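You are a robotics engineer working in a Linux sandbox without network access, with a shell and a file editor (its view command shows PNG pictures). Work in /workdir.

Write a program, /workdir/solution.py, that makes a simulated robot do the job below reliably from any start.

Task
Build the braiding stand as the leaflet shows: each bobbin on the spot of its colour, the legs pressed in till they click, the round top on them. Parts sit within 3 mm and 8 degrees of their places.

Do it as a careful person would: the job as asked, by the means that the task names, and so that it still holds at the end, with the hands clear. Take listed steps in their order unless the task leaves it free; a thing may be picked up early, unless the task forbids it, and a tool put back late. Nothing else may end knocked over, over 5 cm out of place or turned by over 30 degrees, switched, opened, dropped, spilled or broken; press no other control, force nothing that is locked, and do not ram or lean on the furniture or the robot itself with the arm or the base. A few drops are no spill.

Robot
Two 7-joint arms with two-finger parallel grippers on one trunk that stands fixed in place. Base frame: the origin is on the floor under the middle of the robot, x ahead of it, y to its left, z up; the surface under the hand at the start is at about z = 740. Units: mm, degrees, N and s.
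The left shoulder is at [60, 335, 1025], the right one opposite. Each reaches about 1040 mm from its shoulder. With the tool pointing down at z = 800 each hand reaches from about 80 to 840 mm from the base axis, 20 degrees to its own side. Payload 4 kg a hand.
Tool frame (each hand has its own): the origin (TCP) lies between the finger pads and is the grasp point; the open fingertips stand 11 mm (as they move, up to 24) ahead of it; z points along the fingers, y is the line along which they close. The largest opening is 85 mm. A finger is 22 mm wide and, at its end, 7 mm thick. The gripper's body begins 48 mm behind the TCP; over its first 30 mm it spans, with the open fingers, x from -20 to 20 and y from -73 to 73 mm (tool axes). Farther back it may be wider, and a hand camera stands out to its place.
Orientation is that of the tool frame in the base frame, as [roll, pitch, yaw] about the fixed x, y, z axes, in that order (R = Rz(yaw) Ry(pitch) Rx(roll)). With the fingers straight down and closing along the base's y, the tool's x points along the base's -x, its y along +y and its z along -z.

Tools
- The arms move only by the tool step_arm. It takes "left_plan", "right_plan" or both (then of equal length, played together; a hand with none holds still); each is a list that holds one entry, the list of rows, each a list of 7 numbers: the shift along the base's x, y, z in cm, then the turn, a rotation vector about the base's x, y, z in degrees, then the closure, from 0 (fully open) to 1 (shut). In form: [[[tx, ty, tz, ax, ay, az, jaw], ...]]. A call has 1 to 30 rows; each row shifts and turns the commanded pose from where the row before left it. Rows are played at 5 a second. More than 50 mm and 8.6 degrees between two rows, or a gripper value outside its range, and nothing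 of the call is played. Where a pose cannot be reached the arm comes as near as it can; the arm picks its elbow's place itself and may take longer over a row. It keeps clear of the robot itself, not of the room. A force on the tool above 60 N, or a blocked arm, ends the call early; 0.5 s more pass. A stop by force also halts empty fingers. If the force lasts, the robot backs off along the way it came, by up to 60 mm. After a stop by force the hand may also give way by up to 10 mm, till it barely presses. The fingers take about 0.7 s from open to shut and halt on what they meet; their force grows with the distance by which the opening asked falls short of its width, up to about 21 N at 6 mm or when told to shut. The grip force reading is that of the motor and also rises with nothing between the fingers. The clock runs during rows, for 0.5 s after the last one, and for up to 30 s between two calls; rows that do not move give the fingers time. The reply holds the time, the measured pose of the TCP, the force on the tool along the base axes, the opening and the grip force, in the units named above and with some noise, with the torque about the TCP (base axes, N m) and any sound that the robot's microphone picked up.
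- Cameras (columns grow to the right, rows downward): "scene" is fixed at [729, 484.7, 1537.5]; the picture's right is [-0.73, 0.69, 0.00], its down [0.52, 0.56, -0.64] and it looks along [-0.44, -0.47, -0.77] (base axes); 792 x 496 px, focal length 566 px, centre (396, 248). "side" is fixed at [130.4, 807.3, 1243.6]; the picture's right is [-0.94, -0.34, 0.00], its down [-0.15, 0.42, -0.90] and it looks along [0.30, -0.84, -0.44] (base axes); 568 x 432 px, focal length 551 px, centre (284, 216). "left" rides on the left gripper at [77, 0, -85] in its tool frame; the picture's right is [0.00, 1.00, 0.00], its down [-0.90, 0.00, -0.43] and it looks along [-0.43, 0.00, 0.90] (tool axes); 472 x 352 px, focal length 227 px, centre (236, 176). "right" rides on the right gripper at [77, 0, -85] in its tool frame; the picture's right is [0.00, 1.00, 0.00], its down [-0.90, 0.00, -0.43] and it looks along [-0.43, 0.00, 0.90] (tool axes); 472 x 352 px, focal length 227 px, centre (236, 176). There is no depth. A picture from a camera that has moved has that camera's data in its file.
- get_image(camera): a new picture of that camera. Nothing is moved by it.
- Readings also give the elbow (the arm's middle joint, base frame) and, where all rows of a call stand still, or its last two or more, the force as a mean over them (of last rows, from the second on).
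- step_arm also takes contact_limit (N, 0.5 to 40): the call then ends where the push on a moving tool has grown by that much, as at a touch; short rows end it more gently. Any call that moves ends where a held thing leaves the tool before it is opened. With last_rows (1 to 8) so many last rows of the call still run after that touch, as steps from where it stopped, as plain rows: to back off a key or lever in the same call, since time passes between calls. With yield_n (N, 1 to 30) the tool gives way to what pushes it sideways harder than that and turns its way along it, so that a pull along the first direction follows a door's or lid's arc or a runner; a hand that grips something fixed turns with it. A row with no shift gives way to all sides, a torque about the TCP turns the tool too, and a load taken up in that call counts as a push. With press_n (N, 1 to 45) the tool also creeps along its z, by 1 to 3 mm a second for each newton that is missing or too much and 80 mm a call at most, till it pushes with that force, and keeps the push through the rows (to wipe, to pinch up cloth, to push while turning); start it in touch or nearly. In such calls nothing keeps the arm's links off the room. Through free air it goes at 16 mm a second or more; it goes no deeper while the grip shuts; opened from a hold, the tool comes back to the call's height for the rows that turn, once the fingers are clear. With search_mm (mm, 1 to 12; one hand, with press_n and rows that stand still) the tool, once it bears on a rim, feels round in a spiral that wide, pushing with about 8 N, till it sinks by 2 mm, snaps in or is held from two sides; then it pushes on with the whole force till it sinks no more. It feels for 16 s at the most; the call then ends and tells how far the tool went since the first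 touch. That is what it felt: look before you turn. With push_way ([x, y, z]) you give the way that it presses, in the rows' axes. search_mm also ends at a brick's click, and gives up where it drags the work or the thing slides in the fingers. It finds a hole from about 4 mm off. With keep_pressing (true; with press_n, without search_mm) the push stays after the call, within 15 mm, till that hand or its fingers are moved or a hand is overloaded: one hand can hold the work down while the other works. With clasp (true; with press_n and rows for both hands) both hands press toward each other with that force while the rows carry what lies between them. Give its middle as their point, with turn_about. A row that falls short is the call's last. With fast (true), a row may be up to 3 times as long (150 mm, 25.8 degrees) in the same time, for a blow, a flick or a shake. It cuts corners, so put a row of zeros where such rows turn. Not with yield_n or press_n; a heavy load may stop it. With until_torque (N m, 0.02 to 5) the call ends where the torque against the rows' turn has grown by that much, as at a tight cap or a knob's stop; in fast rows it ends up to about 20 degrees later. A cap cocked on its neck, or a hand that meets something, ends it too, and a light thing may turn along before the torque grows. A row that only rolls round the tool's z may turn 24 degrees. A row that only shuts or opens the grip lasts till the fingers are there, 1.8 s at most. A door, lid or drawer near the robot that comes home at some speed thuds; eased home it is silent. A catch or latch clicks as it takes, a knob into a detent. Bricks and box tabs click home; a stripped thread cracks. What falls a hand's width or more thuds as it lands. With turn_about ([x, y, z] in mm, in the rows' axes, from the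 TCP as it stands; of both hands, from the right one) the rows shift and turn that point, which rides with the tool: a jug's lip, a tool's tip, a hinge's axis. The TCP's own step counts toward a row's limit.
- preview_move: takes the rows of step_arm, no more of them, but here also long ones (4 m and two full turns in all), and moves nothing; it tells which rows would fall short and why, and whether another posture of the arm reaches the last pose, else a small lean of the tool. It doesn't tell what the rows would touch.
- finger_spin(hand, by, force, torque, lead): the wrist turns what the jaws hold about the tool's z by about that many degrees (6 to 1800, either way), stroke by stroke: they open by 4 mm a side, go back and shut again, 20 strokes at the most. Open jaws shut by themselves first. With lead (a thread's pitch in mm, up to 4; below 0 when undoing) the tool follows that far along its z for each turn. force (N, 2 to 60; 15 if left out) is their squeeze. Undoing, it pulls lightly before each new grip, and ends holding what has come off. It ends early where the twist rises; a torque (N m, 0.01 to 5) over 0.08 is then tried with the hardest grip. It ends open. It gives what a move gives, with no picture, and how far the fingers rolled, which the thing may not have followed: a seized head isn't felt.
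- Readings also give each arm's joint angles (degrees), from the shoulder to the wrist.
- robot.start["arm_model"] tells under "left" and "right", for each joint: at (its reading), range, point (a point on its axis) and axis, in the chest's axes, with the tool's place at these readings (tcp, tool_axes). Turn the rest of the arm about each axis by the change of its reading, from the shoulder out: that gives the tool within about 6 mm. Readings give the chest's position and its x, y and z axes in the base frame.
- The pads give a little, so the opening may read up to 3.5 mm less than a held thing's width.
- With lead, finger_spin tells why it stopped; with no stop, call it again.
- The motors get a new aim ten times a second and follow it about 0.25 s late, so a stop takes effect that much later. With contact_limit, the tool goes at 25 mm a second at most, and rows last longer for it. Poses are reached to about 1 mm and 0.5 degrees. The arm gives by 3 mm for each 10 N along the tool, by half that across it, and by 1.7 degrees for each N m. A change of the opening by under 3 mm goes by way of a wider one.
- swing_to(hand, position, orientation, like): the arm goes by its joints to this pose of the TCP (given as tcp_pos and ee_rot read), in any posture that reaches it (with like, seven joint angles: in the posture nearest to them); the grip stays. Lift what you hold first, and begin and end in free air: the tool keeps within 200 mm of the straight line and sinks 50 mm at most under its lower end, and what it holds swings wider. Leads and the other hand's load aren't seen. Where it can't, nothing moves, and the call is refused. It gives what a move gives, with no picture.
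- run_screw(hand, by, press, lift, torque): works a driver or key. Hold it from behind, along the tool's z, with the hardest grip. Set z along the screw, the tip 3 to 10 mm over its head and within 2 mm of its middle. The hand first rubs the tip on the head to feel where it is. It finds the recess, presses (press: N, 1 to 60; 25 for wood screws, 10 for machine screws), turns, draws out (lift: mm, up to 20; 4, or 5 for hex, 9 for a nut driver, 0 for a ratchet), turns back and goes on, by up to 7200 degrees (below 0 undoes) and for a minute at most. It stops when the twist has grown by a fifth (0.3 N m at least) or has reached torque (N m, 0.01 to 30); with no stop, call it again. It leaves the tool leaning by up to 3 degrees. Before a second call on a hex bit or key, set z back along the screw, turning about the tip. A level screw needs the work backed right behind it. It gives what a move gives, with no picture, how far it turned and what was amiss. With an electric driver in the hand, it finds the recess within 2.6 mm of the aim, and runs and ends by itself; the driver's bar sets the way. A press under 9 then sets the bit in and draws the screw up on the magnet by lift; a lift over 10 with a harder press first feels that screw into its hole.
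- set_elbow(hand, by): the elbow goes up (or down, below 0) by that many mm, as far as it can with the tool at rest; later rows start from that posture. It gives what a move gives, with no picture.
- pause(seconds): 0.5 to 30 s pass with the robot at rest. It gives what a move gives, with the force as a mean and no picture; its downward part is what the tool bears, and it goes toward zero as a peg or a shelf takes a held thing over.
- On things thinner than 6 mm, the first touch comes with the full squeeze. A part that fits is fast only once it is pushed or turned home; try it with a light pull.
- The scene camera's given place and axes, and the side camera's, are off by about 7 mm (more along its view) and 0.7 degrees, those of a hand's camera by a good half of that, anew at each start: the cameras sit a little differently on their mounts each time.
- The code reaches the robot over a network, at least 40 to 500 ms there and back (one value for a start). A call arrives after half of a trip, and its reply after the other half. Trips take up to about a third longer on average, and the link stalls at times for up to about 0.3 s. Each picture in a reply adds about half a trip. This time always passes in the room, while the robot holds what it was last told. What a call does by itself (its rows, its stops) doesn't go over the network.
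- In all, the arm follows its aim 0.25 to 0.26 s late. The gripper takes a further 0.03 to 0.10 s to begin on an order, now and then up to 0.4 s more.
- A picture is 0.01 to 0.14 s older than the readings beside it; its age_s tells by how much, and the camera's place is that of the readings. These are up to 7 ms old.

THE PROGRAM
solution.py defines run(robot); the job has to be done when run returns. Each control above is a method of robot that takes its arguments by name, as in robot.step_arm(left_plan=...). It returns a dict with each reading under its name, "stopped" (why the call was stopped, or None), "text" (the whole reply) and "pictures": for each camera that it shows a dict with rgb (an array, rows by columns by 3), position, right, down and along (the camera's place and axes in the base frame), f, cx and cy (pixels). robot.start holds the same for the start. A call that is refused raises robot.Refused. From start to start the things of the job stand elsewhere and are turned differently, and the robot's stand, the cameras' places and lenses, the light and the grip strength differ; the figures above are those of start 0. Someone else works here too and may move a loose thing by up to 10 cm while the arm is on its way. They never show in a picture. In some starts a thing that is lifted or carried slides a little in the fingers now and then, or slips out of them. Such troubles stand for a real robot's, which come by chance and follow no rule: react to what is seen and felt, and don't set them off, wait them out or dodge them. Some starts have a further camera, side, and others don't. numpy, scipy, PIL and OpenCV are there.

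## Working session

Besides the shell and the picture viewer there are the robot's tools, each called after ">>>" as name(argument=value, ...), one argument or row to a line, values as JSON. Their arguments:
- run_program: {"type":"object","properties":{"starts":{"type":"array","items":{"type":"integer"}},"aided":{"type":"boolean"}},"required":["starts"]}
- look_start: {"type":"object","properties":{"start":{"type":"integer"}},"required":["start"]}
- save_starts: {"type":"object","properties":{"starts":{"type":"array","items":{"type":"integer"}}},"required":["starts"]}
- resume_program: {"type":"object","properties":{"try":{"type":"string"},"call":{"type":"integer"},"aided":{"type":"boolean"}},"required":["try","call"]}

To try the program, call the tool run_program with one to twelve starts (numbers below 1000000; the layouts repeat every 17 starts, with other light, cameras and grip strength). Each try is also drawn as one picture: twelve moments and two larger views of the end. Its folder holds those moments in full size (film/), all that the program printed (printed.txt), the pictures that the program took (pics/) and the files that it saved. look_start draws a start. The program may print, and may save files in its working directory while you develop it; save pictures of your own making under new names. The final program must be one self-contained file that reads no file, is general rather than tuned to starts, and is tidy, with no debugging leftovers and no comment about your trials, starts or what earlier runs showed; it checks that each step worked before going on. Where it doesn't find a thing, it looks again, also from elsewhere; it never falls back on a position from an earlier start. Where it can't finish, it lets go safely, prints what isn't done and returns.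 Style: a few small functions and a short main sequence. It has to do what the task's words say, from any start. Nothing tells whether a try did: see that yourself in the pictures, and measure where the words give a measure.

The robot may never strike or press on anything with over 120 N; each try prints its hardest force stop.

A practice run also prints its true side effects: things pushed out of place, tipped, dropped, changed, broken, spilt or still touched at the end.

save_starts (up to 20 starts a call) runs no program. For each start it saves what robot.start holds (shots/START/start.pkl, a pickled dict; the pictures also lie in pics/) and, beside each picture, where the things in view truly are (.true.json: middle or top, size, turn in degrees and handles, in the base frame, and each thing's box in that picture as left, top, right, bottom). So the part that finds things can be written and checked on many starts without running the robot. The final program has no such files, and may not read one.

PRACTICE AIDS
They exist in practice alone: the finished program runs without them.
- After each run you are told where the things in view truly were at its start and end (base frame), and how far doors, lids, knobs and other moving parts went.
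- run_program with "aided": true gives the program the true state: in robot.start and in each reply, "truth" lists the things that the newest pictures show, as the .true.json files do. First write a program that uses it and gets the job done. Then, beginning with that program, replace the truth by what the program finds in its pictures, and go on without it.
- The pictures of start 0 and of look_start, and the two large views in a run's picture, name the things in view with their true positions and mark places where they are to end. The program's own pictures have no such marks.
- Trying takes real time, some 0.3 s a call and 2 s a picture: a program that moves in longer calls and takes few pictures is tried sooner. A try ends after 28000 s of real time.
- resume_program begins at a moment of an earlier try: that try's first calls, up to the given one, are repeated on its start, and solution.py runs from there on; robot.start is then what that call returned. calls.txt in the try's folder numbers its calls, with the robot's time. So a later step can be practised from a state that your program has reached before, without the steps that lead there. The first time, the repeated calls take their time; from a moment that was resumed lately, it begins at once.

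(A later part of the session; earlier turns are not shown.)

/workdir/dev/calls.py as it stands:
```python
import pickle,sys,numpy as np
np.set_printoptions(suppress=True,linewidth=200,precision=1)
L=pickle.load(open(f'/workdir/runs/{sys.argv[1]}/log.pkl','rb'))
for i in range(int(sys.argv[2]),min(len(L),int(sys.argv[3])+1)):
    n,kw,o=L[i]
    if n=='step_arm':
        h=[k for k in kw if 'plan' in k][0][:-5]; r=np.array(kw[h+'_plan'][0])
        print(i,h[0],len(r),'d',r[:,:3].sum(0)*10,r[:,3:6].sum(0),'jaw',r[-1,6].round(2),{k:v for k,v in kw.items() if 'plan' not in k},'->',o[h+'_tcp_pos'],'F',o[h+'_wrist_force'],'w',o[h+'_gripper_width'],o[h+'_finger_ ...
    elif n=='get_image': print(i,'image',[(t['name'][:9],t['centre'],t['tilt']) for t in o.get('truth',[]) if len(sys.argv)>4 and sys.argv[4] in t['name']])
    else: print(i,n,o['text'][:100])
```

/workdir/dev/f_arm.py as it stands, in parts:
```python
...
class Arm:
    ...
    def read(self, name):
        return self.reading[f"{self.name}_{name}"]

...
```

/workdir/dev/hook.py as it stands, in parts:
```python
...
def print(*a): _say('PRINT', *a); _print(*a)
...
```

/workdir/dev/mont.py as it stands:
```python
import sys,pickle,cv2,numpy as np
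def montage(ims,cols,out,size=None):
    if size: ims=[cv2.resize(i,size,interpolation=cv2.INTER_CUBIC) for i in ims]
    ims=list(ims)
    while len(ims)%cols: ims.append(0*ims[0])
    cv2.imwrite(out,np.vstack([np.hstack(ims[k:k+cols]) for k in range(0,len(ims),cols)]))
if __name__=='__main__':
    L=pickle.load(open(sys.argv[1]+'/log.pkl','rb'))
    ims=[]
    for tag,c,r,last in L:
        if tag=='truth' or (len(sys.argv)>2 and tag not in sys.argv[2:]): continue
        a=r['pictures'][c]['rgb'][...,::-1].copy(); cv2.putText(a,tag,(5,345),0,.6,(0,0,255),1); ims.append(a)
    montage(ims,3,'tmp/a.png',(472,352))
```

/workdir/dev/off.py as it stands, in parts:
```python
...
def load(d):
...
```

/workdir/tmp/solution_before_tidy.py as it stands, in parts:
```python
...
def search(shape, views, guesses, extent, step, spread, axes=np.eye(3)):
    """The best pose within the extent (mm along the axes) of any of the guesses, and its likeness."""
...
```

View /workdir/runs/030_start1065/film.png

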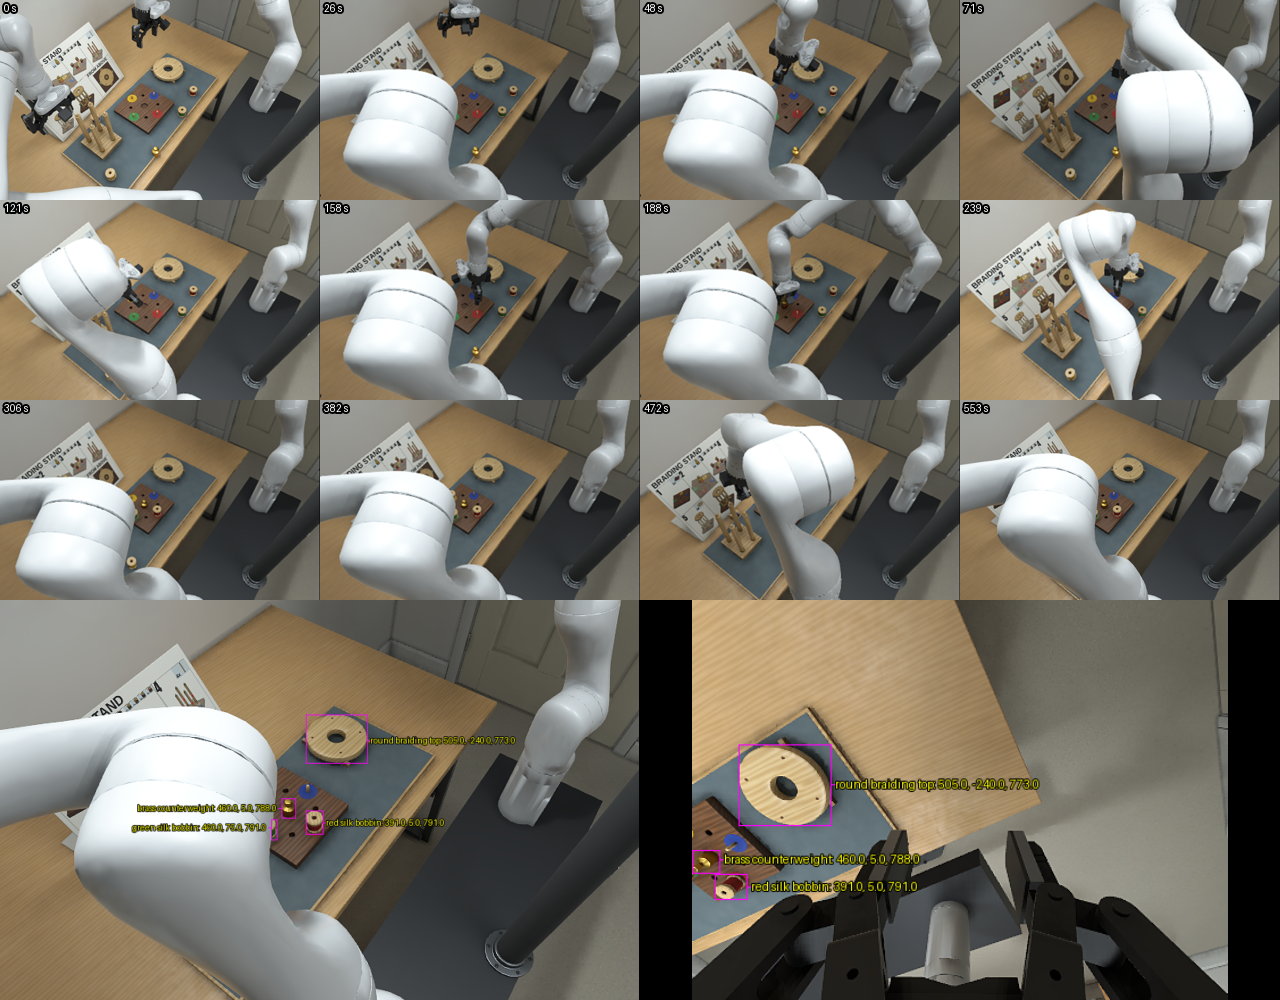

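View /workdir/runs/030_start1056/film.png

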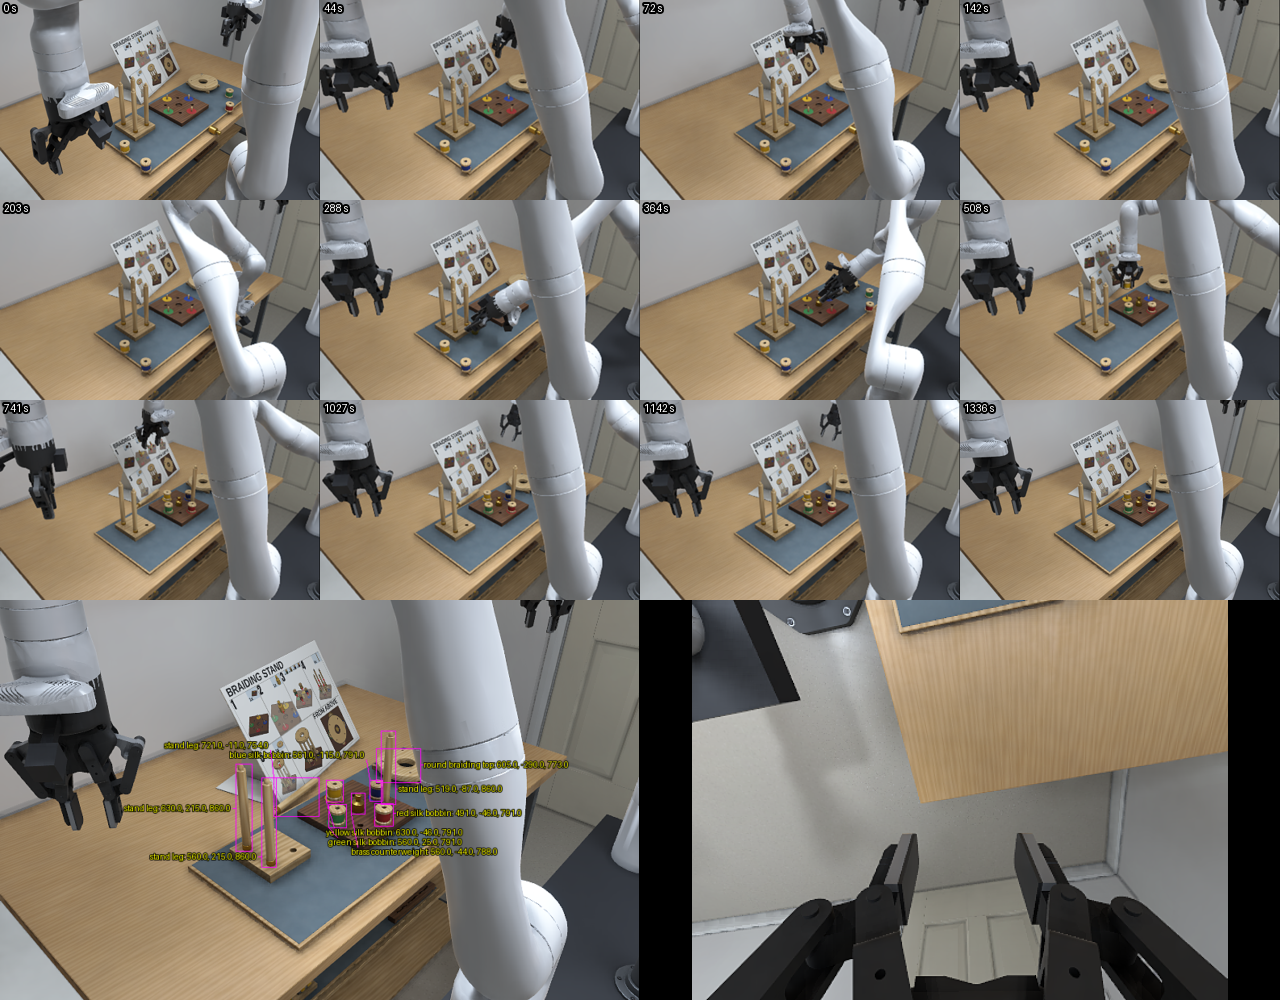

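```bash
cd /workdir && grep -n "blue" runs/030_start1065/trace.txt | head -8 | cut -c1-280; echo; sed -n '/===== blue bobbin/,/slipped/p' runs/030_start1065/trace.txt | head -12 | cut -c1-300; python dev/calls.py 030_start1065 234 244 blue | cut -c1-220; echo; sed -n '/===== leg 2/,$p' runs/030_start1056/trace.txt | grep -v NONE | cut -c1-260; ls runs/030_start1065/pics | tail -12
```

```text
16:[54 87s p16] find blue bobbin 0.55 at [587.8 175.7 773.4] tilt 8.5/0 err [ 1.8 -1.3  2.4] (21s)
73:[226 382s p61] choose_grasp ===== blue bobbin left w36/50 in part [-2.6  0.  28.7] [ 2.6  0.  -9.7] at [589.4 173.7 779.7] z [-1.3  2.2 -9.7] posture [616.9  68.5  33.3] (3s)
74:[234 392s p63] confirm blue bobbin True 0.69 (0.69/0.77) at [585.2 176.5 770.8] tilt 5.2/0 err [-0.8 -0.5 -0.2] 
77:[243 404s p64] PRINT Trying again: the blue bobbin slipped out of the fingers.
78:[258 426s p68] find blue bobbin 0.62 at [611.8 161.2 757.6] tilt 90.0/90 err [-1.2 -0.8 -0.4] 
79:[258 426s p68] choose_grasp ===== blue bobbin NONE 
80:[258 426s p68] choose_grasp ===== blue bobbin NONE 
81:[258 426s p68] choose_grasp ===== blue bobbin NONE 

[226 382s p61] choose_grasp ===== blue bobbin left w36/50 in part [-2.6  0.  28.7] [ 2.6  0.  -9.7] at [589.4 173.7 779.7] z [-1.3  2.2 -9.7] posture [616.9  68.5  33.3] (3s)
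[234 392s p63] confirm blue bobbin True 0.69 (0.69/0.77) at [585.2 176.5 770.8] tilt 5.2/0 err [-0.8 -0.5 -0.2] 
[238 398s p64] check_grip 0.80/0.80 0.80/0.81 w 35.1 grip [-0.5  0.5  8.4] TRUE [0.1 0.2 7.4] axis [-14.7  -0.1] at [585.4 177.5 770.2] tilt 0.1/0 err [-0.6  0.5 -0.8] off [122.3 242.8 -21.4] 
[242 403s p64]    > heard: thud | stopped in row 8 (left hand): the held thing left the tool {} [[-1.7, -1.6, 1.1]]
[243 404s p64] PRINT Trying again: the blue bobbin slipped out of the fingers.
[258 426s p68] choose_grasp ===== blue bobbin NONE 
[258 426s p68] choose_grasp ===== blue bobbin NONE 
[258 426s p68] choose_grasp ===== blue bobbin NONE 
[258 426s p68] choose_grasp ===== blue bobbin NONE 
[258 426s p68] PRINT Trying again: no hand can bring the blue bobbin to its place.
[273 453s p72] find blue bobbin 0.59 at [611.4 162.3 757. ] tilt 87.3/90 err [-1.6  0.3 -1. ] 
[273 453s p72] choose_grasp ===== blue bobbin NONE (3s)
234 image [('blue silk', [586.0, 177.0, 771.0], 0)]
235 l 2 d [ -2.7   1.4 -15.2] [ 0.2  0.1 -0. ] jaw 0.41 {} -> [587.3, 175.0, 819.6] F [-0.2, 0.6, 0.7] w 50.5 0.0 t 393.8  []
236 l 2 d [ -0.6  -0.5 -39.9] [-0.3 -0.1 -0. ] jaw 0.41 {'contact_limit': 4} -> [587.0, 175.5, 778.1] F [-0.2, -0.2, 0.4] w 50.5 0.0 t 396.1  []
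237 l 4 d [0. 0. 0.] [ 0.  0. -0.] jaw 1.0 {} -> [587.1, 175.5, 778.2] F [0.5, 0.1, 0.0] w 35.1 43.1 t 397.9  []
238 image [('blue silk', [586.0, 177.0, 771.0], 0)]
239 l 2 d [ 0.  0. 15.] [-0.  0. -0.] jaw 1.0 {} -> [586.6, 174.5, 794.0] F [-0.4, -0.6, -0.2] w 35.1 42.8 t 399.2  []
240 preview_move every row is in reach
241 l 4 d [  0.    0.  107.3] [ 0.  0. -0.] jaw 1.0 {} -> [588.0, 175.9, 902.3] F [-0.7, -0.6, -0.5] w 35.1 42.7 t 401.0  []
242 l 15 d [-127.4 -242.5  -51.1] [  0.3  -0.2 -30.7] jaw 1.0 {} -> [539.1, 84.2, 830.8] F [-1.7, -1.6, 1.1] w 0.0 22.1 t 403.1 stopped in row 8 (left hand): the held thing left the tool; the comman ['heard: thud']
243 l 3 d [0. 0. 0.] [0. 0. 0.] jaw 1.0 {} -> [539.3, 87.0, 829.5] F [-0.3, -0.8, -0.1] w 0.0 22.4 t 404.3  []
244 l 4 d [0. 0. 0.] [0. 0. 0.] jaw 0.41 {} -> [539.3, 87.0, 829.5] F [0.5, 0.4, -0.2] w 50.0 0.1 t 406.1  []

[364 599s p84] choose_grasp ===== leg 2 left w18/32 in part [  2.6   0.  169.7] [-2.6  0.  -9.7] at [627.7 153.7 928.7] z [ 1.3  2.2 -9.7] posture [618.5  70.2 -90.8] 
[372 610s p86] confirm leg 2 True 0.76 (0.76/0.76) at [631.1 154.8 859.2] tilt 0.3/0 err [ 1.1 -0.2 -0.8] 
[379 623s p86]    > stopped in row 17 (left hand): the held thing left the tool {} [[0.1, -0.9, 0.0]]
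[380 624s p86] PRINT Trying again: the leg 2 slipped out of the fingers.
[398 654s p90] find leg 2 0.40 at [722.1 -11.1 754.6] tilt 90.1/93 err [ 1.1 -0.1  0.6] (27s)
[407 692s p92]    > right hand out of reach, approached as far as the arm can: row 7 (row 7: joint 4 at its end (1 is at the shoulder); short by 3.0 mm and 3.0 degrees) {} [[0.5, 0.2, 0.6]]
[408 693s p92]    > right hand out of reach, approached as far as the arm can: row 1 (row 1: joint 4 at its end (1 is at the shoulder); short by 6.0 mm and 3.0 degrees) {} [[0.2, 0.7, -0.3]]
[409 694s p92]    > right hand out of reach, approached as far as the arm can: row 1 (row 1: joint 4 at its end (1 is at the shoulder); short by 5.0 mm and 3.0 degrees) {} [[1.0, 0.3, -0.7]]
[410 695s p92]    > right hand out of reach, approached as far as the arm can: row 1 (row 1: joint 4 at its end (1 is at the shoulder); short by 10.0 mm and 6.0 degrees) {} [[0.3, 0.2, 0.2]]
[411 696s p92]    > right hand out of reach, approached as far as the arm can: row 1 (row 1: joint 4 at its end (1 is at the shoulder); short by 10.0 mm and 5.0 degrees) {} [[-0.2, -0.3, 0.0]]
[412 697s p92]    > right hand out of reach, approached as far as the arm can: row 1 (row 1: joint 4 at its end (1 is at the shoulder); short by 8.0 mm and 5.0 degrees) {} [[-0.4, 0.6, 0.6]]
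[413 698s p92]    > right hand out of reach, approached as far as the arm can: row 1 (row 1: joint 4 at its end (1 is at the shoulder); short by 8.0 mm and 4.0 degrees) {} [[-0.7, 1.1, -0.3]]
[414 699s p92]    > right hand out of reach, approached as far as the arm can: row 1 (row 1: joint 4 at its end (1 is at the shoulder); short by 8.0 mm and 4.0 degrees) {} [[-0.6, 0.9, 0.8]]
[415 700s p92]    > right hand out of reach, approached as far as the arm can: row 1 (row 1: joint 4 at its end (1 is at the shoulder); short by 7.0 mm and 3.0 degrees) {} [[-0.6, 0.4, 0.3]]
[416 702s p92]    > right hand out of reach, approached as far as the arm can: row 1 (row 1: joint 4 at its end (1 is at the shoulder); short by 15.0 mm and 7.0 degrees) {} [[0.2, -0.1, -0.5]]
[417 703s p92]    > right hand out of reach, approached as far as the arm can: row 1 (row 1: joint 4 at its end (1 is at the shoulder); short by 12.0 mm and 6.0 degrees) {} [[-0.4, -0.2, -0.1]]
[418 704s p92]    > right hand out of reach, approached as far as the arm can: row 1 (row 1: joint 4 at its end (1 is at the shoulder); short by 11.0 mm and 5.0 degrees) {} [[-0.8, -0.2, -0.3]]
[421 710s p93]    > right hand out of reach, approached as far as the arm can: row 1 (row 1: joint 4 at its end (1 is at the shoulder); short by 8.0 mm and 1.0 degrees) {} [[-0.1, 0.2, 0.0]]
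[422 710s p94] find leg 2 0.41 at [ 785.3 -222.2  742.6] tilt 87.5/93 err [  64.3 -211.2  -11.4] (48s)
[435 758s p98] find leg 2 0.38 at [723.4 -10.5 752.8] tilt 92.4/93 err [ 2.4  0.5 -1.2] (51s)
[442 798s p100]    > right hand out of reach, approached as far as the arm can: row 7 (row 7: joint 4 at its end (1 is at the shoulder); short by 5.0 mm and 3.0 degrees) {} [[-0.4, 0.1, -0.1]]
[443 800s p100]    > right hand out of reach, approached as far as the arm can: row 1 (row 1: joint 4 at its end (1 is at the shoulder); short by 5.0 mm and 3.0 degrees) {} [[-0.5, 0.1, 0.2]]
[444 801s p100]    > right hand out of reach, approached as far as the arm can: row 1 (row 1: joint 4 at its end (1 is at the shoulder); short by 10.0 mm and 6.0 degrees) {} [[-0.1, 0.5, -0.3]]
[445 802s p100]    > right hand out of reach, approached as far as the arm can: row 1 (row 1: joint 4 at its end (1 is at the shoulder); short by 10.0 mm and 5.0 degrees) {} [[-0.3, 1.0, -0.5]]
[446 803s p100]    > right hand out of reach, approached as far as the arm can: row 1 (row 1: joint 4 at its end (1 is at the shoulder); short by 6.0 mm and 3.0 degrees) {} [[0.6, -0.2, 0.8]]
[447 804s p100]    > right hand out of reach, approached as far as the arm can: row 1 (row 1: joint 4 at its end (1 is at the shoulder); short by 7.0 mm and 3.0 degrees) {} [[0.0, -0.3, -0.6]]
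[448 805s p100]    > right hand out of reach, approached as far as the arm can: row 1 (row 1: joint 4 at its end (1 is at the shoulder); short by 14.0 mm and 7.0 degrees) {} [[-0.8, 0.7, -0.6]]
[449 807s p100]    > right hand out of reach, approached as far as the arm can: row 1 (row 1: joint 4 at its end (1 is at the shoulder); short by 12.0 mm and 6.0 degrees) {} [[-0.2, -1.1, 0.1]]
[450 808s p100]    > right hand out of reach, approached as far as the arm can: row 1 (row 1: joint 4 at its end (1 is at the shoulder); short by 9.0 mm and 5.0 degrees) {} [[-0.1, 0.3, 0.4]]
[451 809s p100]    > right hand out of reach, approached as far as the arm can: row 1 (row 1: joint 4 at its end (1 is at the shoulder); short by 10.0 mm and 5.0 degrees) {} [[-0.9, 0.2, -0.3]]
[452 810s p100]    > right hand out of reach, approached as far as the arm can: row 1 (row 1: joint 4 at its end (1 is at the shoulder); short by 11.0 mm and 4.0 degrees) {} [[0.1, -0.7, -0.8]]
[453 811s p100]    > right hand out of reach, approached as far as the arm can: row 1 (row 1: joint 4 at its end (1 is at the shoulder); short by 8.0 mm and 4.0 degrees) {} [[-0.2, 0.2, 0.1]]
[455 815s p101]    > right hand out of reach, approached as far as the arm can: row 14 (row 14: joint 4 at its end (1 is at the shoulder); short by 6.0 mm and 7.0 degrees) {} [[-0.4, -0.8, 0.4]]
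[456 816s p101]    > right hand out of reach, approached as far as the arm can: row 2 (row 2: joint 4 at its end (1 is at the shoulder); short by 6.0 mm and 7.0 degrees) {} [[-0.6, 0.1, -1.0]]
[457 817s p101]    > right hand out of reach, approached as far as the arm can: row 2 (row 2: joint 4 at its end (1 is at the shoulder); short by 6.0 mm and 6.0 degrees) {} [[0.2, -0.1, -0.4]]
[459 818s p102] find leg 2 0.42 at [722.7 -10.5 753.8] tilt 92.3/93 err [ 1.7  0.5 -0.2] (89s)
[463 860s p102] SWING right [[12.0, 35.3, 83.7, 72.2, -35.4, 101.1, 142.5], [-31.3, 19.5, -0.9, 70.9, 0.4, 89.9, 110.6]] time_s: 860.5 left_tcp_pos: [448.7, 555.2, 1109.8] left_ee_r
[475 876s p106] find leg 2 0.44 at [722.8 -10.5 753.8] tilt 92.7/93 err [ 1.8  0.5 -0.2] (99s)
[484 922s p108]    > right hand out of reach, approached as far as the arm can: row 7 (row 7: joint 4 at its end (1 is at the shoulder); short by 4.0 mm and 2.0 degrees) {} [[0.1, -0.1, 0.1]]
[485 923s p108]    > right hand out of reach, approached as far as the arm can: row 1 (row 1: joint 4 at its end (1 is at the shoulder); short by 4.0 mm and 3.0 degrees) {} [[-0.5, -0.2, -0.6]]
[486 924s p108]    > right hand out of reach, approached as far as the arm can: row 1 (row 1: joint 4 at its end (1 is at the shoulder); short by 11.0 mm and 6.0 degrees) {} [[0.8, 0.5, -0.2]]
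[487 925s p108]    > right hand out of reach, approached as far as the arm can: row 1 (row 1: joint 4 at its end (1 is at the shoulder); short by 10.0 mm and 5.0 degrees) {} [[0.7, 0.2, -1.1]]
[488 926s p108]    > right hand out of reach, approached as far as the arm can: row 1 (row 1: joint 4 at its end (1 is at the shoulder); short by 8.0 mm and 4.0 degrees) {} [[-0.2, 0.0, -0.2]]
[489 928s p108]    > right hand out of reach, approached as far as the arm can: row 1 (row 1: joint 4 at its end (1 is at the shoulder); short by 7.0 mm and 4.0 degrees) {} [[-0.1, 0.4, 0.3]]
[490 929s p108]    > right hand out of reach, approached as far as the arm can: row 1 (row 1: joint 4 at its end (1 is at the shoulder); short by 8.0 mm and 4.0 degrees) {} [[0.4, -0.1, 0.5]]
[491 930s p108]    > right hand out of reach, approached as far as the arm can: row 1 (row 1: joint 4 at its end (1 is at the shoulder); short by 7.0 mm and 3.0 degrees) {} [[-0.3, -0.5, -0.4]]
[492 931s p108]    > right hand out of reach, approached as far as the arm can: row 1 (row 1: joint 4 at its end (1 is at the shoulder); short by 14.0 mm and 6.0 degrees) {} [[-0.2, 0.7, -0.3]]
[493 932s p108]    > right hand out of reach, approached as far as the arm can: row 1 (row 1: joint 4 at its end (1 is at the shoulder); short by 11.0 mm and 6.0 degrees) {} [[-0.7, -1.0, -0.8]]
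[494 933s p108]    > right hand out of reach, approached as far as the arm can: row 1 (row 1: joint 4 at its end (1 is at the shoulder); short by 12.0 mm and 5.0 degrees) {} [[0.7, -1.4, 0.4]]
[495 934s p108]    > right hand out of reach, approached as far as the arm can: row 1 (row 1: joint 4 at its end (1 is at the shoulder); short by 9.0 mm and 5.0 degrees) {} [[0.2, 0.2, 0.3]]
[497 939s p109]    > right hand out of reach, approached as far as the arm can: row 14 (row 14: joint 4 at its end (1 is at the shoulder); short by 4.0 mm and 4.0 degrees) {} [[-0.6, -0.1, 0.3]]
[499 942s p109]    > right hand out of reach, approached as far as the arm can: row 1 (row 1: joint 4 at its end (1 is at the shoulder); short by 9.0 mm and 2.0 degrees) {} [[0.2, 0.2, -0.4]]
[500 942s p110] find leg 2 0.42 at [722.5 -10.4 753.8] tilt 92.9/93 err [ 1.5  0.6 -0.2] (143s)
[500 942s p110] PRINT Trying again: no hand can bring the leg 2 to its place.
[508 984s p112]    > right hand out of reach, approached as far as the arm can: row 11 (row 11: joint 4 at its end (1 is at the shoulder); short by 7.0 mm and 6.0 degrees) {} [[0.2, -0.2, 1.2]]
[509 985s p112]    > right hand out of reach, approached as far as the arm can: row 1 (row 1: joint 4 at its end (1 is at the shoulder); short by 9.0 mm and 5.0 degrees) {} [[-0.5, 0.4, -0.1]]
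[510 986s p112]    > right hand out of reach, approached as far as the arm can: row 1 (row 1: joint 4 at its end (1 is at the shoulder); short by 8.0 mm and 4.0 degrees) {} [[0.4, -0.1, -0.6]]
[511 987s p112]    > right hand out of reach, approached as far as the arm can: row 1 (row 1: joint 4 at its end (1 is at the shoulder); short by 9.0 mm and 4.0 degrees) {} [[0.7, -0.5, 0.7]]
[512 988s p112]    > right hand out of reach, approached as far as the arm can: row 1 (row 1: joint 4 at its end (1 is at the shoulder); short by 7.0 mm and 4.0 degrees) {} [[0.0, 0.0, -0.2]]
[513 990s p112]    > right hand out of reach, approached as far as the arm can: row 1 (row 1: joint 4 at its end (1 is at the shoulder); short by 8.0 mm and 4.0 degrees) {} [[0.2, -0.4, -0.5]]
[514 991s p112]    > right hand out of reach, approached as far as the arm can: row 1 (row 1: joint 4 at its end (1 is at the shoulder); short by 8.0 mm and 3.0 degrees) {} [[0.4, -0.2, -0.8]]
[515 992s p112]    > right hand out of reach, approached as far as the arm can: row 1 (row 1: joint 4 at its end (1 is at the shoulder); short by 16.0 mm and 7.0 degrees) {} [[0.9, -0.3, 0.3]]
[519 998s p114] find leg 2 0.43 at [ 745.  -193.2  744.7] tilt 88.8/93 err [  24.  -182.2   -9.3] (26s)
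[527 1036s p116]    > right hand out of reach, approached as far as the arm can: row 11 (row 11: joint 4 at its end (1 is at the shoulder); short by 3.0 mm and 2.0 degrees) {} [[-0.1, -0.4, -0.7]]
[531 1042s p118] find leg 2 0.54 at [722.4 -10.3 753.8] tilt 92.0/93 err [ 1.4  0.7 -0.2] (63s)
[531 1042s p118] PRINT Trying again: no hand can bring the leg 2 to its place.
[539 1083s p120]    > right hand out of reach, approached as far as the arm can: row 10 (row 10: joint 4 at its end (1 is at the shoulder); short by 5.0 mm and 4.0 degrees) {} [[1.0, -0.4, -0.6]]
[540 1084s p120]    > right hand out of reach, approached as far as the arm can: row 1 (row 1: joint 4 at its end (1 is at the shoulder); short by 7.0 mm and 4.0 degrees) {} [[-0.2, 0.1, -0.2]]
[541 1086s p120]    > right hand out of reach, approached as far as the arm can: row 1 (row 1: joint 4 at its end (1 is at the shoulder); short by 7.0 mm and 4.0 degrees) {} [[0.2, 0.9, 0.2]]
[542 1087s p120]    > right hand out of reach, approached as far as the arm can: row 1 (row 1: joint 4 at its end (1 is at the shoulder); short by 6.0 mm and 3.0 degrees) {} [[-0.2, -0.3, 0.4]]
[543 1088s p120]    > right hand out of reach, approached as far as the arm can: row 1 (row 1: joint 4 at its end (1 is at the shoulder); short by 14.0 mm and 7.0 degrees) {} [[0.2, -0.2, 0.3]]
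[544 1089s p120]    > right hand out of reach, approached as far as the arm can: row 1 (row 1: joint 4 at its end (1 is at the shoulder); short by 8.0 mm and 4.0 degrees) {} [[0.4, 0.3, -0.1]]
[545 1090s p120]    > right hand out of reach, approached as far as the arm can: row 1 (row 1: joint 4 at its end (1 is at the shoulder); short by 7.0 mm and 4.0 degrees) {} [[-0.2, -0.2, 0.3]]
[546 1091s p120]    > right hand out of reach, approached as far as the arm can: row 1 (row 1: joint 4 at its end (1 is at the shoulder); short by 8.0 mm and 3.0 degrees) {} [[0.2, -0.4, -0.4]]
[547 1092s p120]    > right hand out of reach, approached as far as the arm can: row 1 (row 1: joint 4 at its end (1 is at the shoulder); short by 14.0 mm and 7.0 degrees) {} [[0.2, 0.1, -0.5]]
[551 1098s p122] find leg 2 0.50 at [ 743.8 -190.6  748.3] tilt 86.2/93 err [  22.8 -179.6   -5.7] (30s)
[551 1098s p122] PRINT Trying again: no hand can bring the leg 2 to its place.
[555 1139s p122] SWING right [[12.2, 34.8, 83.0, 72.4, -35.3, 100.9, 142.0], [-31.5, 19.3, -1.0, 71.1, 0.3, 89.6, 110.4]] time_s: 1139.1 left_tcp_pos: [447.8, 561.1, 1108.8] left_ee_
[563 1151s p124]    > right hand out of reach, approached as far as the arm can: row 11 (row 11: joint 4 at its end (1 is at the shoulder); short by 3.0 mm and 2.0 degrees) {} [[0.1, 0.2, -0.2]]
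[567 1157s p126] find leg 2 0.59 at [697.  153.1 761.7] tilt 86.4/0 err [ 67.  -61.9 -98.3] (20s)
[571 1183s p126] choose_grasp ===== leg 2 left w18/32 in part [ 13.8   0.  179.7] [-5.7  0.  -8.2] at [690.8 229.5 780.3] z [ 0.6 -7.8 -6.2] posture [628.4  70.6 -51.9] 
[579 1196s p128] confirm leg 2 True 0.47 (0.44/0.47!) at [702.5 136.6 755.9] tilt 86.6/93 err [-18.5 147.6   1.9] 
[579 1196s p128] PRINT Trying again: the leg 2 needs another grasp.
[581 1196s p128] choose_grasp ===== leg 2 left w18/32 in part [ 19.7   0.  188.8] [-8.2  0.  -5.7] at [701.4 222.  779.2] z [ 0.1 -5.2 -8.5] posture [641.3  64.4 -68.6] 
[590 1212s p130] confirm leg 2 True 0.49 (0.49/0.49) at [704.6 143.7 757.8] tilt 84.0/0 err [  74.6  -71.3 -102.2] 
[593 1218s p130] PRINT Trying again: the fingers didn't close on the leg 2.
[607 1238s p134] find leg 2 0.60 at [722.8 -11.8 754. ] tilt 93.2/93 err [ 1.8 -0.8  0. ] (29s)
[607 1238s p134] PRINT Trying again: no hand can bring the leg 2 to its place.
[617 1286s p136]    > right hand out of reach, approached as far as the arm can: row 10 (row 10: joint 4 at its end (1 is at the shoulder); short by 5.0 mm and 4.0 degrees) {} [[0.2, 1.6, 0.8]]
[618 1287s p136]    > right hand out of reach, approached as far as the arm can: row 1 (row 1: joint 4 at its end (1 is at the shoulder); short by 6.0 mm and 5.0 degrees) {} [[-0.3, 0.1, -0.4]]
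[619 1288s p136]    > right hand out of reach, approached as far as the arm can: row 1 (row 1: joint 4 at its end (1 is at the shoulder); short by 5.0 mm and 4.0 degrees) {} [[0.0, 0.1, -0.4]]
[620 1289s p136]    > right hand out of reach, approached as far as the arm can: row 1 (row 1: joint 4 at its end (1 is at the shoulder); short by 6.0 mm and 4.0 degrees) {} [[-0.5, -0.2, 0.7]]
[621 1290s p136]    > right hand out of reach, approached as far as the arm can: row 1 (row 1: joint 4 at its end (1 is at the shoulder); short by 6.0 mm and 3.0 degrees) {} [[-0.2, 0.4, -0.1]]
[622 1291s p136]    > right hand out of reach, approached as far as the arm can: row 1 (row 1: joint 4 at its end (1 is at the shoulder); short by 13.0 mm and 7.0 degrees) {} [[0.3, -0.3, -0.2]]
[623 1293s p136]    > right hand out of reach, approached as far as the arm can: row 1 (row 1: joint 4 at its end (1 is at the shoulder); short by 7.0 mm and 4.0 degrees) {} [[-0.6, -0.3, -0.5]]
[624 1294s p136]    > right hand out of reach, approached as far as the arm can: row 1 (row 1: joint 4 at its end (1 is at the shoulder); short by 7.0 mm and 4.0 degrees) {} [[0.2, -0.2, -0.5]]
[625 1295s p136]    > right hand out of reach, approached as far as the arm can: row 1 (row 1: joint 4 at its end (1 is at the shoulder); short by 15.0 mm and 7.0 degrees) {} [[0.8, -0.3, -0.8]]
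[629 1300s p138] find leg 2 0.49 at [722.5 -10.7 753.8] tilt 93.5/93 err [ 1.5  0.3 -0.2] (29s)
[629 1300s p138] PRINT Giving up: no hand can bring the leg 2 to its place.
[631 1336s p138] PRINT Not in place: leg 2, leg 1, leg 4, round top.
340_left.json
340_left.png
343_left.json
343_left.png
348_left.json
348_left.png
352_left.json
352_left.png
356_left.json
356_left.png
359_left.json
359_left.png
```

```bash
cd /workdir && python - <<'EOF'
import pickle, numpy as np, cv2
ims=[]
for run,idx in (('030_start1065',(238,251,255,258)),('030_start1056',(388,398,600,607))):
    L=pickle.load(open(f'runs/{run}/log.pkl','rb'))
    row=[]
    for i in idx:
        while L[i][0]!='get_image': i+=1
        p=list(L[i][2]['pictures'].values())[0]['rgb'].copy()
        cv2.putText(p,str(i),(5,20),0,0.7,(255,0,255),2)
        row.append(p)
    ims.append(np.hstack(row))
cv2.imwrite('tmp/two_fail.png',np.vstack(ims)[...,::-1])
EOF
ls dev tmp | tr '\n' ' ' | fold -w 220; cat dev/drops.py
```

```text
dev: a_geometry.py b_shapes.py c_vision.py calls.py case.py collect.py colstat.py d_hand.py drops.py e_scene.py f_arm.py fit0.py fit1.py g_job.py hook.py mont.py off.py see.py shots.py slides.py t_cal.py t_col.py t_find.
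py t_find2.py t_find3.py t_hand.py t_prof.py t_prof2.py x_shapes.py xlib.py  tmp: a.png a.txt a0.png b.png c.py cal.pkl d.py e.py e1.py e2.py e3.py e4.py e5.py e6.py ed.py f24.py f31.py fix1.py g1.py g2.py g3.py g4.py g5
.py g6.py green.png l1.py l2.py l3.py l4.py legs.pkl m.py m0.png m1.png m2.png m3.png mosaic.png mosaic.py o1 o1.txt o2 o2.txt p1.py post.npy postures.py r1.py r2.py rolls.pkl rolls.py s1.py scene31.pkl solution_before_t
idy.py solution_final_v1.py start_cache.pkl t1.py th0.pkl tidy.py tidy2.py topcases.pkl two_fail.png up.py v.png v.py v1.py w.py w2.py w3.py w4.py y1.py y2.py y3.py y4.py y5.py y5b.py y6.py yellow.png 
# ---- development test: lets some small parts fall on their way, to practise the recovery
_plan = Arm.plan
_call = Arm.call
_D = {}
def _dropping_call(self, control, **kw):
    if 'rng' not in _D:
        _D['rng'] = rng = np.random.default_rng(int(abs(sum(self.robot.start['left_tcp_pos']) * 1000 + self.robot.start['pictures']['left']['rgb'].sum())))
        sc = self.scene
        _D['due'] = {p: rng.uniform(0.1, 0.95) for p in rng.choice([sc.weight, *sc.bobbins], 4, replace=False)}
    part = self.load
    if control == 'step_arm' and part in _D['due'] and len(kw) == 1:
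        rows = kw[self.name + '_plan'][0]
        if norm(np.sum(rows, 0)[:2]) > 6 and len(rows) > 3:
            k = max(0, int(_D['due'].pop(part) * len(rows)) - 2)
            for row in rows[k:k + 3]: row[6] = 1 - (self.grasp.width + 6) / 85
            del rows[k + 4:]
            rows += [[0] * 6 + [1]] * min(3, 30 - len(rows))
            _say('DROP', part.name, 'from', part.middle + 10 * np.sum(rows[:k + 1], 0)[:3], 'base', self.scene.base.middle)
    return _call(self, control, **kw)
Arm.call = _dropping_call
```

View /workdir/tmp/two_fail.png

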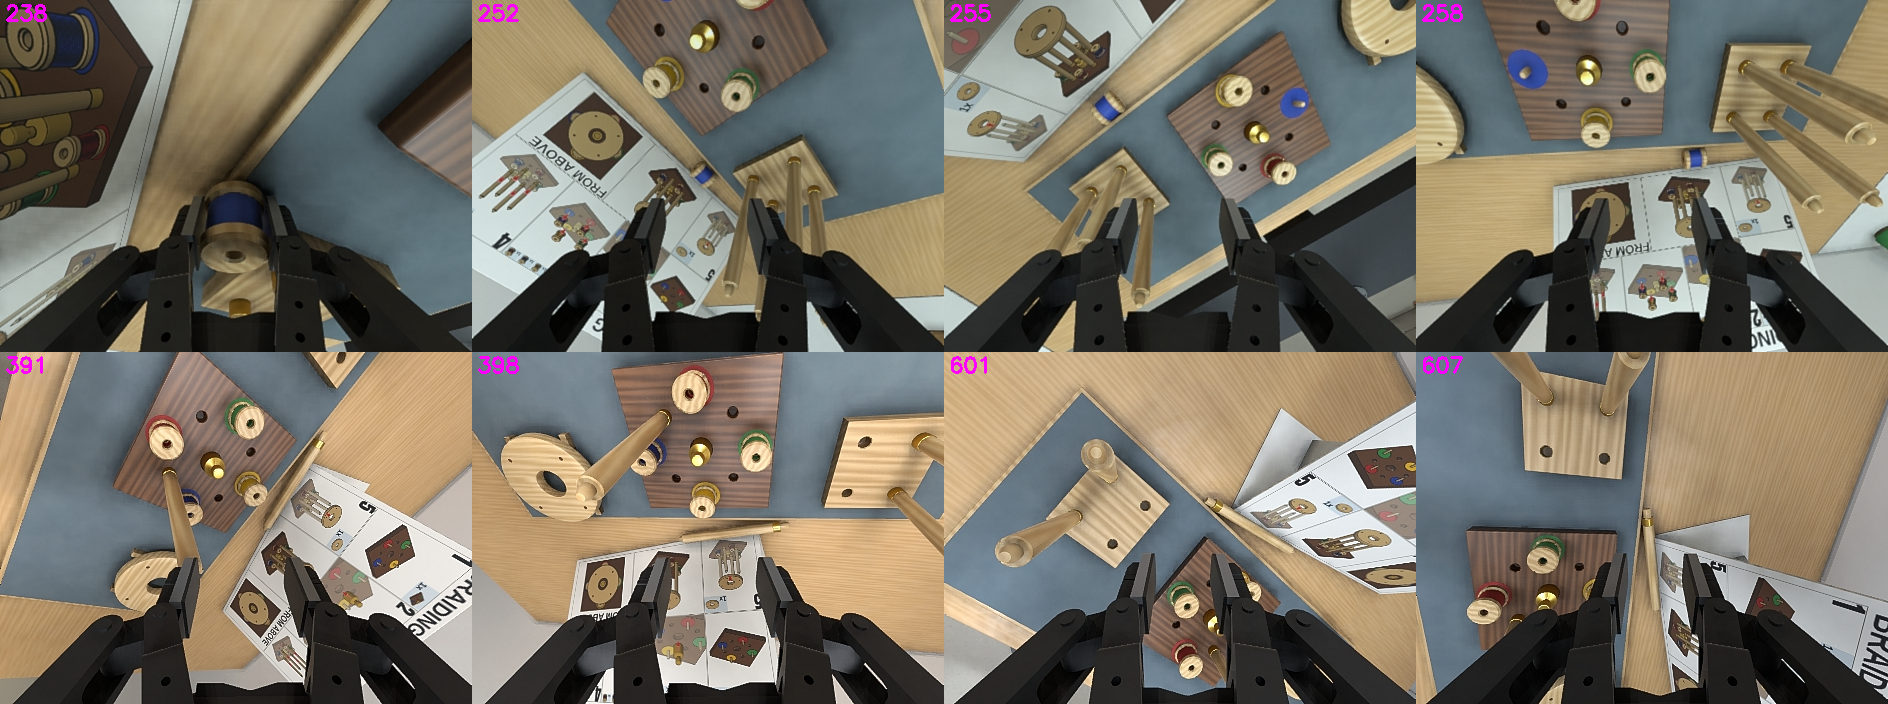

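```bash
cd /workdir && cat dev/off.py | head -60; echo ------; wc -l tmp/g[1-6].py tmp/l[1-4].py; head -50 tmp/g6.py; nproc; python - <<'EOF'
import json
t=json.load(open('/workdir/shots/1065/pics/000_scene.true.json'))
t=t if isinstance(t,list) else list(t.values())[0]
for x in t:
    if 'leaf' in x['name'] or 'board' in x['name']: print(x)
EOF
```

```text
import pickle,glob,sys,time
src=''.join(open(f).read() for f in sorted(glob.glob('/workdir/dev/[a-h]_*.py')))
exec(compile(src,'sol','exec'))
np.set_printoptions(suppress=True,linewidth=200,precision=2)
sys.path.insert(0,'/workdir/dev')
from mont import montage
def load(d):
    L=pickle.load(open(d+'/log.pkl','rb'))
    T={}
    for n,kw,o in L:
        for t in o.get('truth',[]):
            k=t['name']
            if k=='stand leg': k=k+str(t['centre'][:2])
            T.setdefault(k,t)
    P={h:[o['pictures'][h] for n,kw,o in L if n=='get_image' and kw['camera']==h] for h in('left','right')}
    return L,T,P
def draw(view,items,crop=None,s=3,raw=None):
    im=np.clip(view.image[...,::-1],0,255).astype(np.uint8)
    if raw is not None: im=raw['rgb'][...,::-1].copy()
    o=np.zeros(2)
    if crop:
        sh,T=items[0]; c=view.project(apply(T,sh.middle)); o=c.round()-crop
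        im=cv2.warpAffine(im,np.array([[1,0,-o[0]],[0,1,-o[1]]],float),(2*crop,2*crop))
    im=cv2.resize(im,None,fx=s,fy=s,interpolation=cv2.INTER_CUBIC)
    for sh,T in items:
        p,_=sh.outline(apply(inv(T),view.eye))
        for u in (view.project(apply(T,p))-o+.5)*s-.5:
            if abs(u).max()<5000: cv2.circle(im,tuple(int(round(v)) for v in u),1 if s>3 else 0,(255,0,255),-1)
    return im
------
    6 tmp/g1.py
   27 tmp/g2.py
   15 tmp/g3.py
   19 tmp/g4.py
   42 tmp/g5.py
   13 tmp/g6.py
   13 tmp/l1.py
   17 tmp/l2.py
   14 tmp/l3.py
   14 tmp/l4.py
  180 total
exec(open('/workdir/tmp/g5.py').read().split("if __name__")[0])
S,arms=layout(5)
for p in [S.weight,*S.bobbins[:3]]: p.done=True;p.pose=S.place_of(p)
b=S.bobbins[3]
L=pickle.load(open('/workdir/runs/019_start73/log.pkl','rb'))
print([ (t['centre'],t['yaw'],t['size']) for o in L[-40:] for t in o[2].get('truth',[]) if 'blue' in t['name']][-1:])
for a in (50,140):
  w=np.array([np.cos(np.radians(a)),np.sin(np.radians(a)),0]);b.pose=pointing(w,np.array([619,236,758.])-19*w)
  relief=S.relief(b);place=turns(S.settled(b),0)
  for arm in arms:
    print(a,arm.name,[(np.round(Rotation.from_matrix((g.pose@inv(DOWN))[:3,:3]).as_rotvec(degrees=True)).tolist(),g.opening,round(float(c),1)) for g in b.kind.grasps for c in [effort(arm,place@g.pose,relief,hand_about(g)).min()] if np.isfinite(c)][:8])
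  print([(apply(s,b.shape.middle).round().tolist(),s[:3,2].round(1).tolist(),bool(choose_grasp(b,s,arms))) for s in free_spots(b,arms)])
print(S.leaflet.pose[:3,3],heading(S.leaflet.pose))
2Traceback (most recent call last):
  File "<stdin>", line 4, in <module>
TypeError: 'float' object is not iterable
```

```bash
cd /workdir && for d in runs/0[12][0-9]_start* runs/030_start*; do [ -f $d/trace.txt ] || continue; python - "$d" <<'EOF'
import sys,re
d=sys.argv[1]; L=open(d+'/trace.txt').read().split('\n')
drop=any('DROP' in l for l in L)
end=[l for l in L if 'PRINT' in l][-1:] 
ok=end and 'is built' in end[0]
for i,l in enumerate(L):
    m=re.search(r'the (.*) slipped out',l)
    if m and not drop and int(d[5:8])>=14:
        f=next((x for x in L[i:] if 'find '+m[1] in x),'')
        print(d[5:],'OK ' if ok else 'BAD',m[1],'|',' '.join(f.split('find '+m[1])[-1].split())[:60])
EOF
done; ls -d runs/01[4-9]_start* runs/02[0-3]_start* runs/030_start* | wc -l
```

```text
015_start20 OK  red bobbin | 0.64 at [ 264. -530.1 758.8] tilt 7.2/180 err [ 3. -2.1 -0.2
015_start24 BAD counterweight | 0.39 at [415. 203.1 789.7] tilt 124.8/0 err [ 61. 290.1 -6.3
017_start53 OK  blue bobbin | 0.66 at [415.1 147.5 770.3] tilt 88.1/90 err [-0.9 -0.5 0.3]
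017_start56 BAD yellow bobbin | 0.78 at [335.2 73.6 771.4] tilt 0.9/0 err [ 0.2 -0.4 0.4]
017_start56 BAD blue bobbin | 0.26 at [466.8 -66.2 786.7] tilt 86.6/90 err [ 79.8 -787.2 2
017_start57 OK  yellow bobbin | 0.79 at [426.6 310.4 771.3] tilt 0.3/0 err [ 0.6 -0.6 0.3]
017_start57 OK  yellow bobbin | 0.66 at [410.3 216. 770.1] tilt 89.9/90 err [ 0.3 -1. 0.1]
020_start91 OK  counterweight | 0.70 at [424.7 -91.8 775.4] tilt 0.3/0 err [-0.3 -0.8 -0.6]
020_start91 OK  green bobbin | 0.76 at [ 431.5 -248.1 772.5] tilt 0.8/0 err [1.5 0.9 1.5]
021_start104 OK  red bobbin | 0.77 at [ 446.4 -130.3 772.5] tilt 2.6/0 err [ 1.4 -1.3 1.5]
021_start104 OK  green bobbin | 0.75 at [ 487.4 -249.7 773.1] tilt 0.8/0 err [ 0.4 -0.7 2.1]
021_start121 OK  red bobbin | 0.68 at [ 412.8 -156. 772.2] tilt 2.9/0 err [-0.2 -0. 1.2]
021_start121 OK  leg 4 | 0.46 at [595.9 15.1 781.7] tilt 89.9/90 err [-1.1 1.1 0.7] (
023_start119 OK  round top | 0.88 at [ 427.2 -195.5 773.6] tilt 0.1/0 err [ 0.2 -1.5 0.6]
030_start1056 BAD counterweight | 0.52 at [522.1 140.7 766.8] tilt 91.1/90 err [1.1 0.7 0.8] (
030_start1056 BAD leg 2 | 0.40 at [722.1 -11.1 754.6] tilt 90.1/93 err [ 1.1 -0.1 0.6]
030_start1065 BAD blue bobbin | 0.62 at [611.8 161.2 757.6] tilt 90.0/90 err [-1.2 -0.8 -0.4
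76
```

```bash
cd /workdir && cat tmp/g5.py; python - <<'EOF'
import json
t=json.load(open('/workdir/shots/1065/pics/000_scene.true.json'))
print(str(t)[:1500])
EOF
```

```text
exec(open('/workdir/dev/off.py').read())
import json
def call_on(*a): pass
def layout(k):
    st=pickle.load(open(f'/workdir/shots/{k}/start.pkl','rb'))
    class R:
        start=st; Refused=KeyError
        def preview_move(s,**k): return {'text':'ok'}
    tt={}
    for f in glob.glob(f'/workdir/shots/{k}/pics/*.true.json'):
        j=json.load(open(f))
        for t in (j if isinstance(j,list) else j.get('things',j.get('truth'))): tt[t['name'],tuple(np.round(np.array(t['centre'][:2])/20))]=t
    def get(w): return [t for (n,_),t in tt.items() if w in n]
    S=Scene();arms=[Arm(R(),n,S) for n in('right','left')]
    b=np.array(get('stand base')[0]['centre'],float)
    S.move(S.base,pose((*b[:2],752)));S.move(S.board,pose((b[0]-20,b[1],740)))
    l=(get('leaflet') or [dict(centre=(b[0]+290,b[1]),turn=-90)])[0];h=np.radians(l.get('turn',l.get('yaw',-90))+90)
    S.move(S.leaflet,pose((l['centre'][0]-94*np.cos(h),l['centre'][1]-94*np.sin(h),740),UP*np.degrees(h)))
    S.move(S.top,S.board.pose@pose((65,-245,24)))
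    for leg,hole in zip(S.legs,RACK): S.move(leg,S.board.pose@pose(hole))
    for p in [S.weight,*S.bobbins]:
        c=get(p.name.split()[0])[0]['centre']; S.move(p,pose((*c[:2],752 if c[2]>768 else 740)))
    share_out_holes(S)
    return S,arms
def put(arm,T,w): arm.reading={**arm.reading,arm.name+'_tcp_pos':T[:3,3],arm.name+'_ee_rot':Rotation.from_matrix(T[:3,:3]).as_euler('xyz',degrees=True),arm.name+'_gripper_width':w,arm.name+'_joint angles':[0]*6+[arm.side*float(posture(arm.side,T)[2])]}
if __name__=='__main__':
  LIFT,HOVER=map(float,sys.argv[1:3]);tot=[];ims=[]
  for k in map(int,sys.argv[3:]):
    S,arms=layout(k);row=[]
    im=np.zeros((1000,700,3),np.uint8); im[:]=np.clip((S.relief().heights[0]-730)*3,0,255)[...,None]
    for p in S.parts:
        arm,g,T=choose_grasp(p,S.place_of(p),arms)
        put(arm,raised(T,LIFT),g.width); arm.load,arm.grasp,arm.grip=p,g,inv(T)@S.settled(p)
        end=roomy_pose(arm,S.place_of(p));t=time.time(); P=np.vstack(arm.route(raised(end,p.kind.entry+HOVER)));t=time.time()-t
        q=(P@arm.grip)[:,:3,3];s=np.r_[0,np.cumsum(norm(np.diff(q,axis=0),axis=1))];u=np.arange(0,s[-1],2.);Q=np.transpose([np.interp(u,s,c) for c in q.T]);h=Q[:,2]-752
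        row.append((s[-1],2*(h>36).sum(),(h**2).sum()*2/1e4,h.max(),t))
        if p is not S.top:
          for c,hh in zip(Relief.cells(Q).astype(int),h): cv2.circle(im,tuple(map(int,c)),1,(0,255,0) if hh<36 else (0,200,255) if hh<62 else (0,0,255),-1)
        put(arm,raised(end,65),g.width); arm.load=None; p.done=True; p.pose=S.place_of(p)
    tot.append(row);c=Relief.cells(S.board.pose[:3,3]).astype(int);ims.append(im[c[1]-225:c[1]+225,c[0]-100:c[0]+130])
  tot=np.array(tot);print('small len,high,h2,hmax,t',tot[:,:5].mean((0,1)),'legs',tot[:,5:9].mean((0,1)))
  cv2.imwrite('/workdir/tmp/a.png',np.hstack(ims[:6]))
{'time_s': 0.0, 'things': [{'name': 'round braiding top', 'centre': [505.0, -240.0, 773.0], 'size': [150.0, 150.0, 18.0], 'yaw': -90.0, 'tilt': 0, 'foot_top_z': [764.0, 782.0], 'box': [379, 142, 455, 202]}, {'name': 'red silk bobbin', 'centre': [332.0, -192.0, 771.0], 'size': [36.0, 36.0, 38.0], 'yaw': -17.0, 'tilt': 0, 'foot_top_z': [752.0, 790.0], 'box': [468, 213, 489, 240]}, {'name': 'blue silk bobbin', 'centre': [586.0, 177.0, 771.0], 'size': [36.0, 36.0, 38.0], 'yaw': 19.0, 'tilt': 0, 'foot_top_z': [752.0, 790.0], 'box': [224, 280, 250, 308]}, {'name': 'yellow silk bobbin', 'centre': [369.0, 315.0, 771.0], 'size': [36.0, 36.0, 38.0], 'yaw': 168.0, 'tilt': 0, 'foot_top_z': [752.0, 790.0], 'box': [260, 417, 289, 449]}, {'name': 'green silk bobbin', 'centre': [311.0, -66.0, 771.0], 'size': [36.0, 36.0, 38.0], 'yaw': 38.0, 'tilt': 0, 'foot_top_z': [752.0, 790.0], 'box': [440, 264, 462, 292]}, {'name': 'brass counterweight', 'centre': [292.0, 147.0, 776.0], 'size': [28.0, 28.0, 48.0], 'yaw': -143.0, 'tilt': 0, 'foot_top_z': [752.0, 800.0], 'box': [377, 363, 395, 389]}, {'name': 'stand leg', 'centre': [460.0, 265.0, 860.0], 'size': [18.0, 18.0, 204.0], 'yaw':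 -90.0, 'tilt': 0, 'foot_top_z': [758.0, 962.0], 'box': [221, 308, 260, 378]}, {'name': 'stand leg', 'centre': [460.0, 205.0, 860.0], 'size': [18.0, 18.0, 204.0], 'yaw': -90.0, 'tilt': 0, 'foot_top_z': [758.0, 962.0], 'box': [254, 277, 286, 350]}, {'name': 'stand leg', 'centre': [530.0, 265.0, 860.0], 'size': [18.0, 18.0,
```

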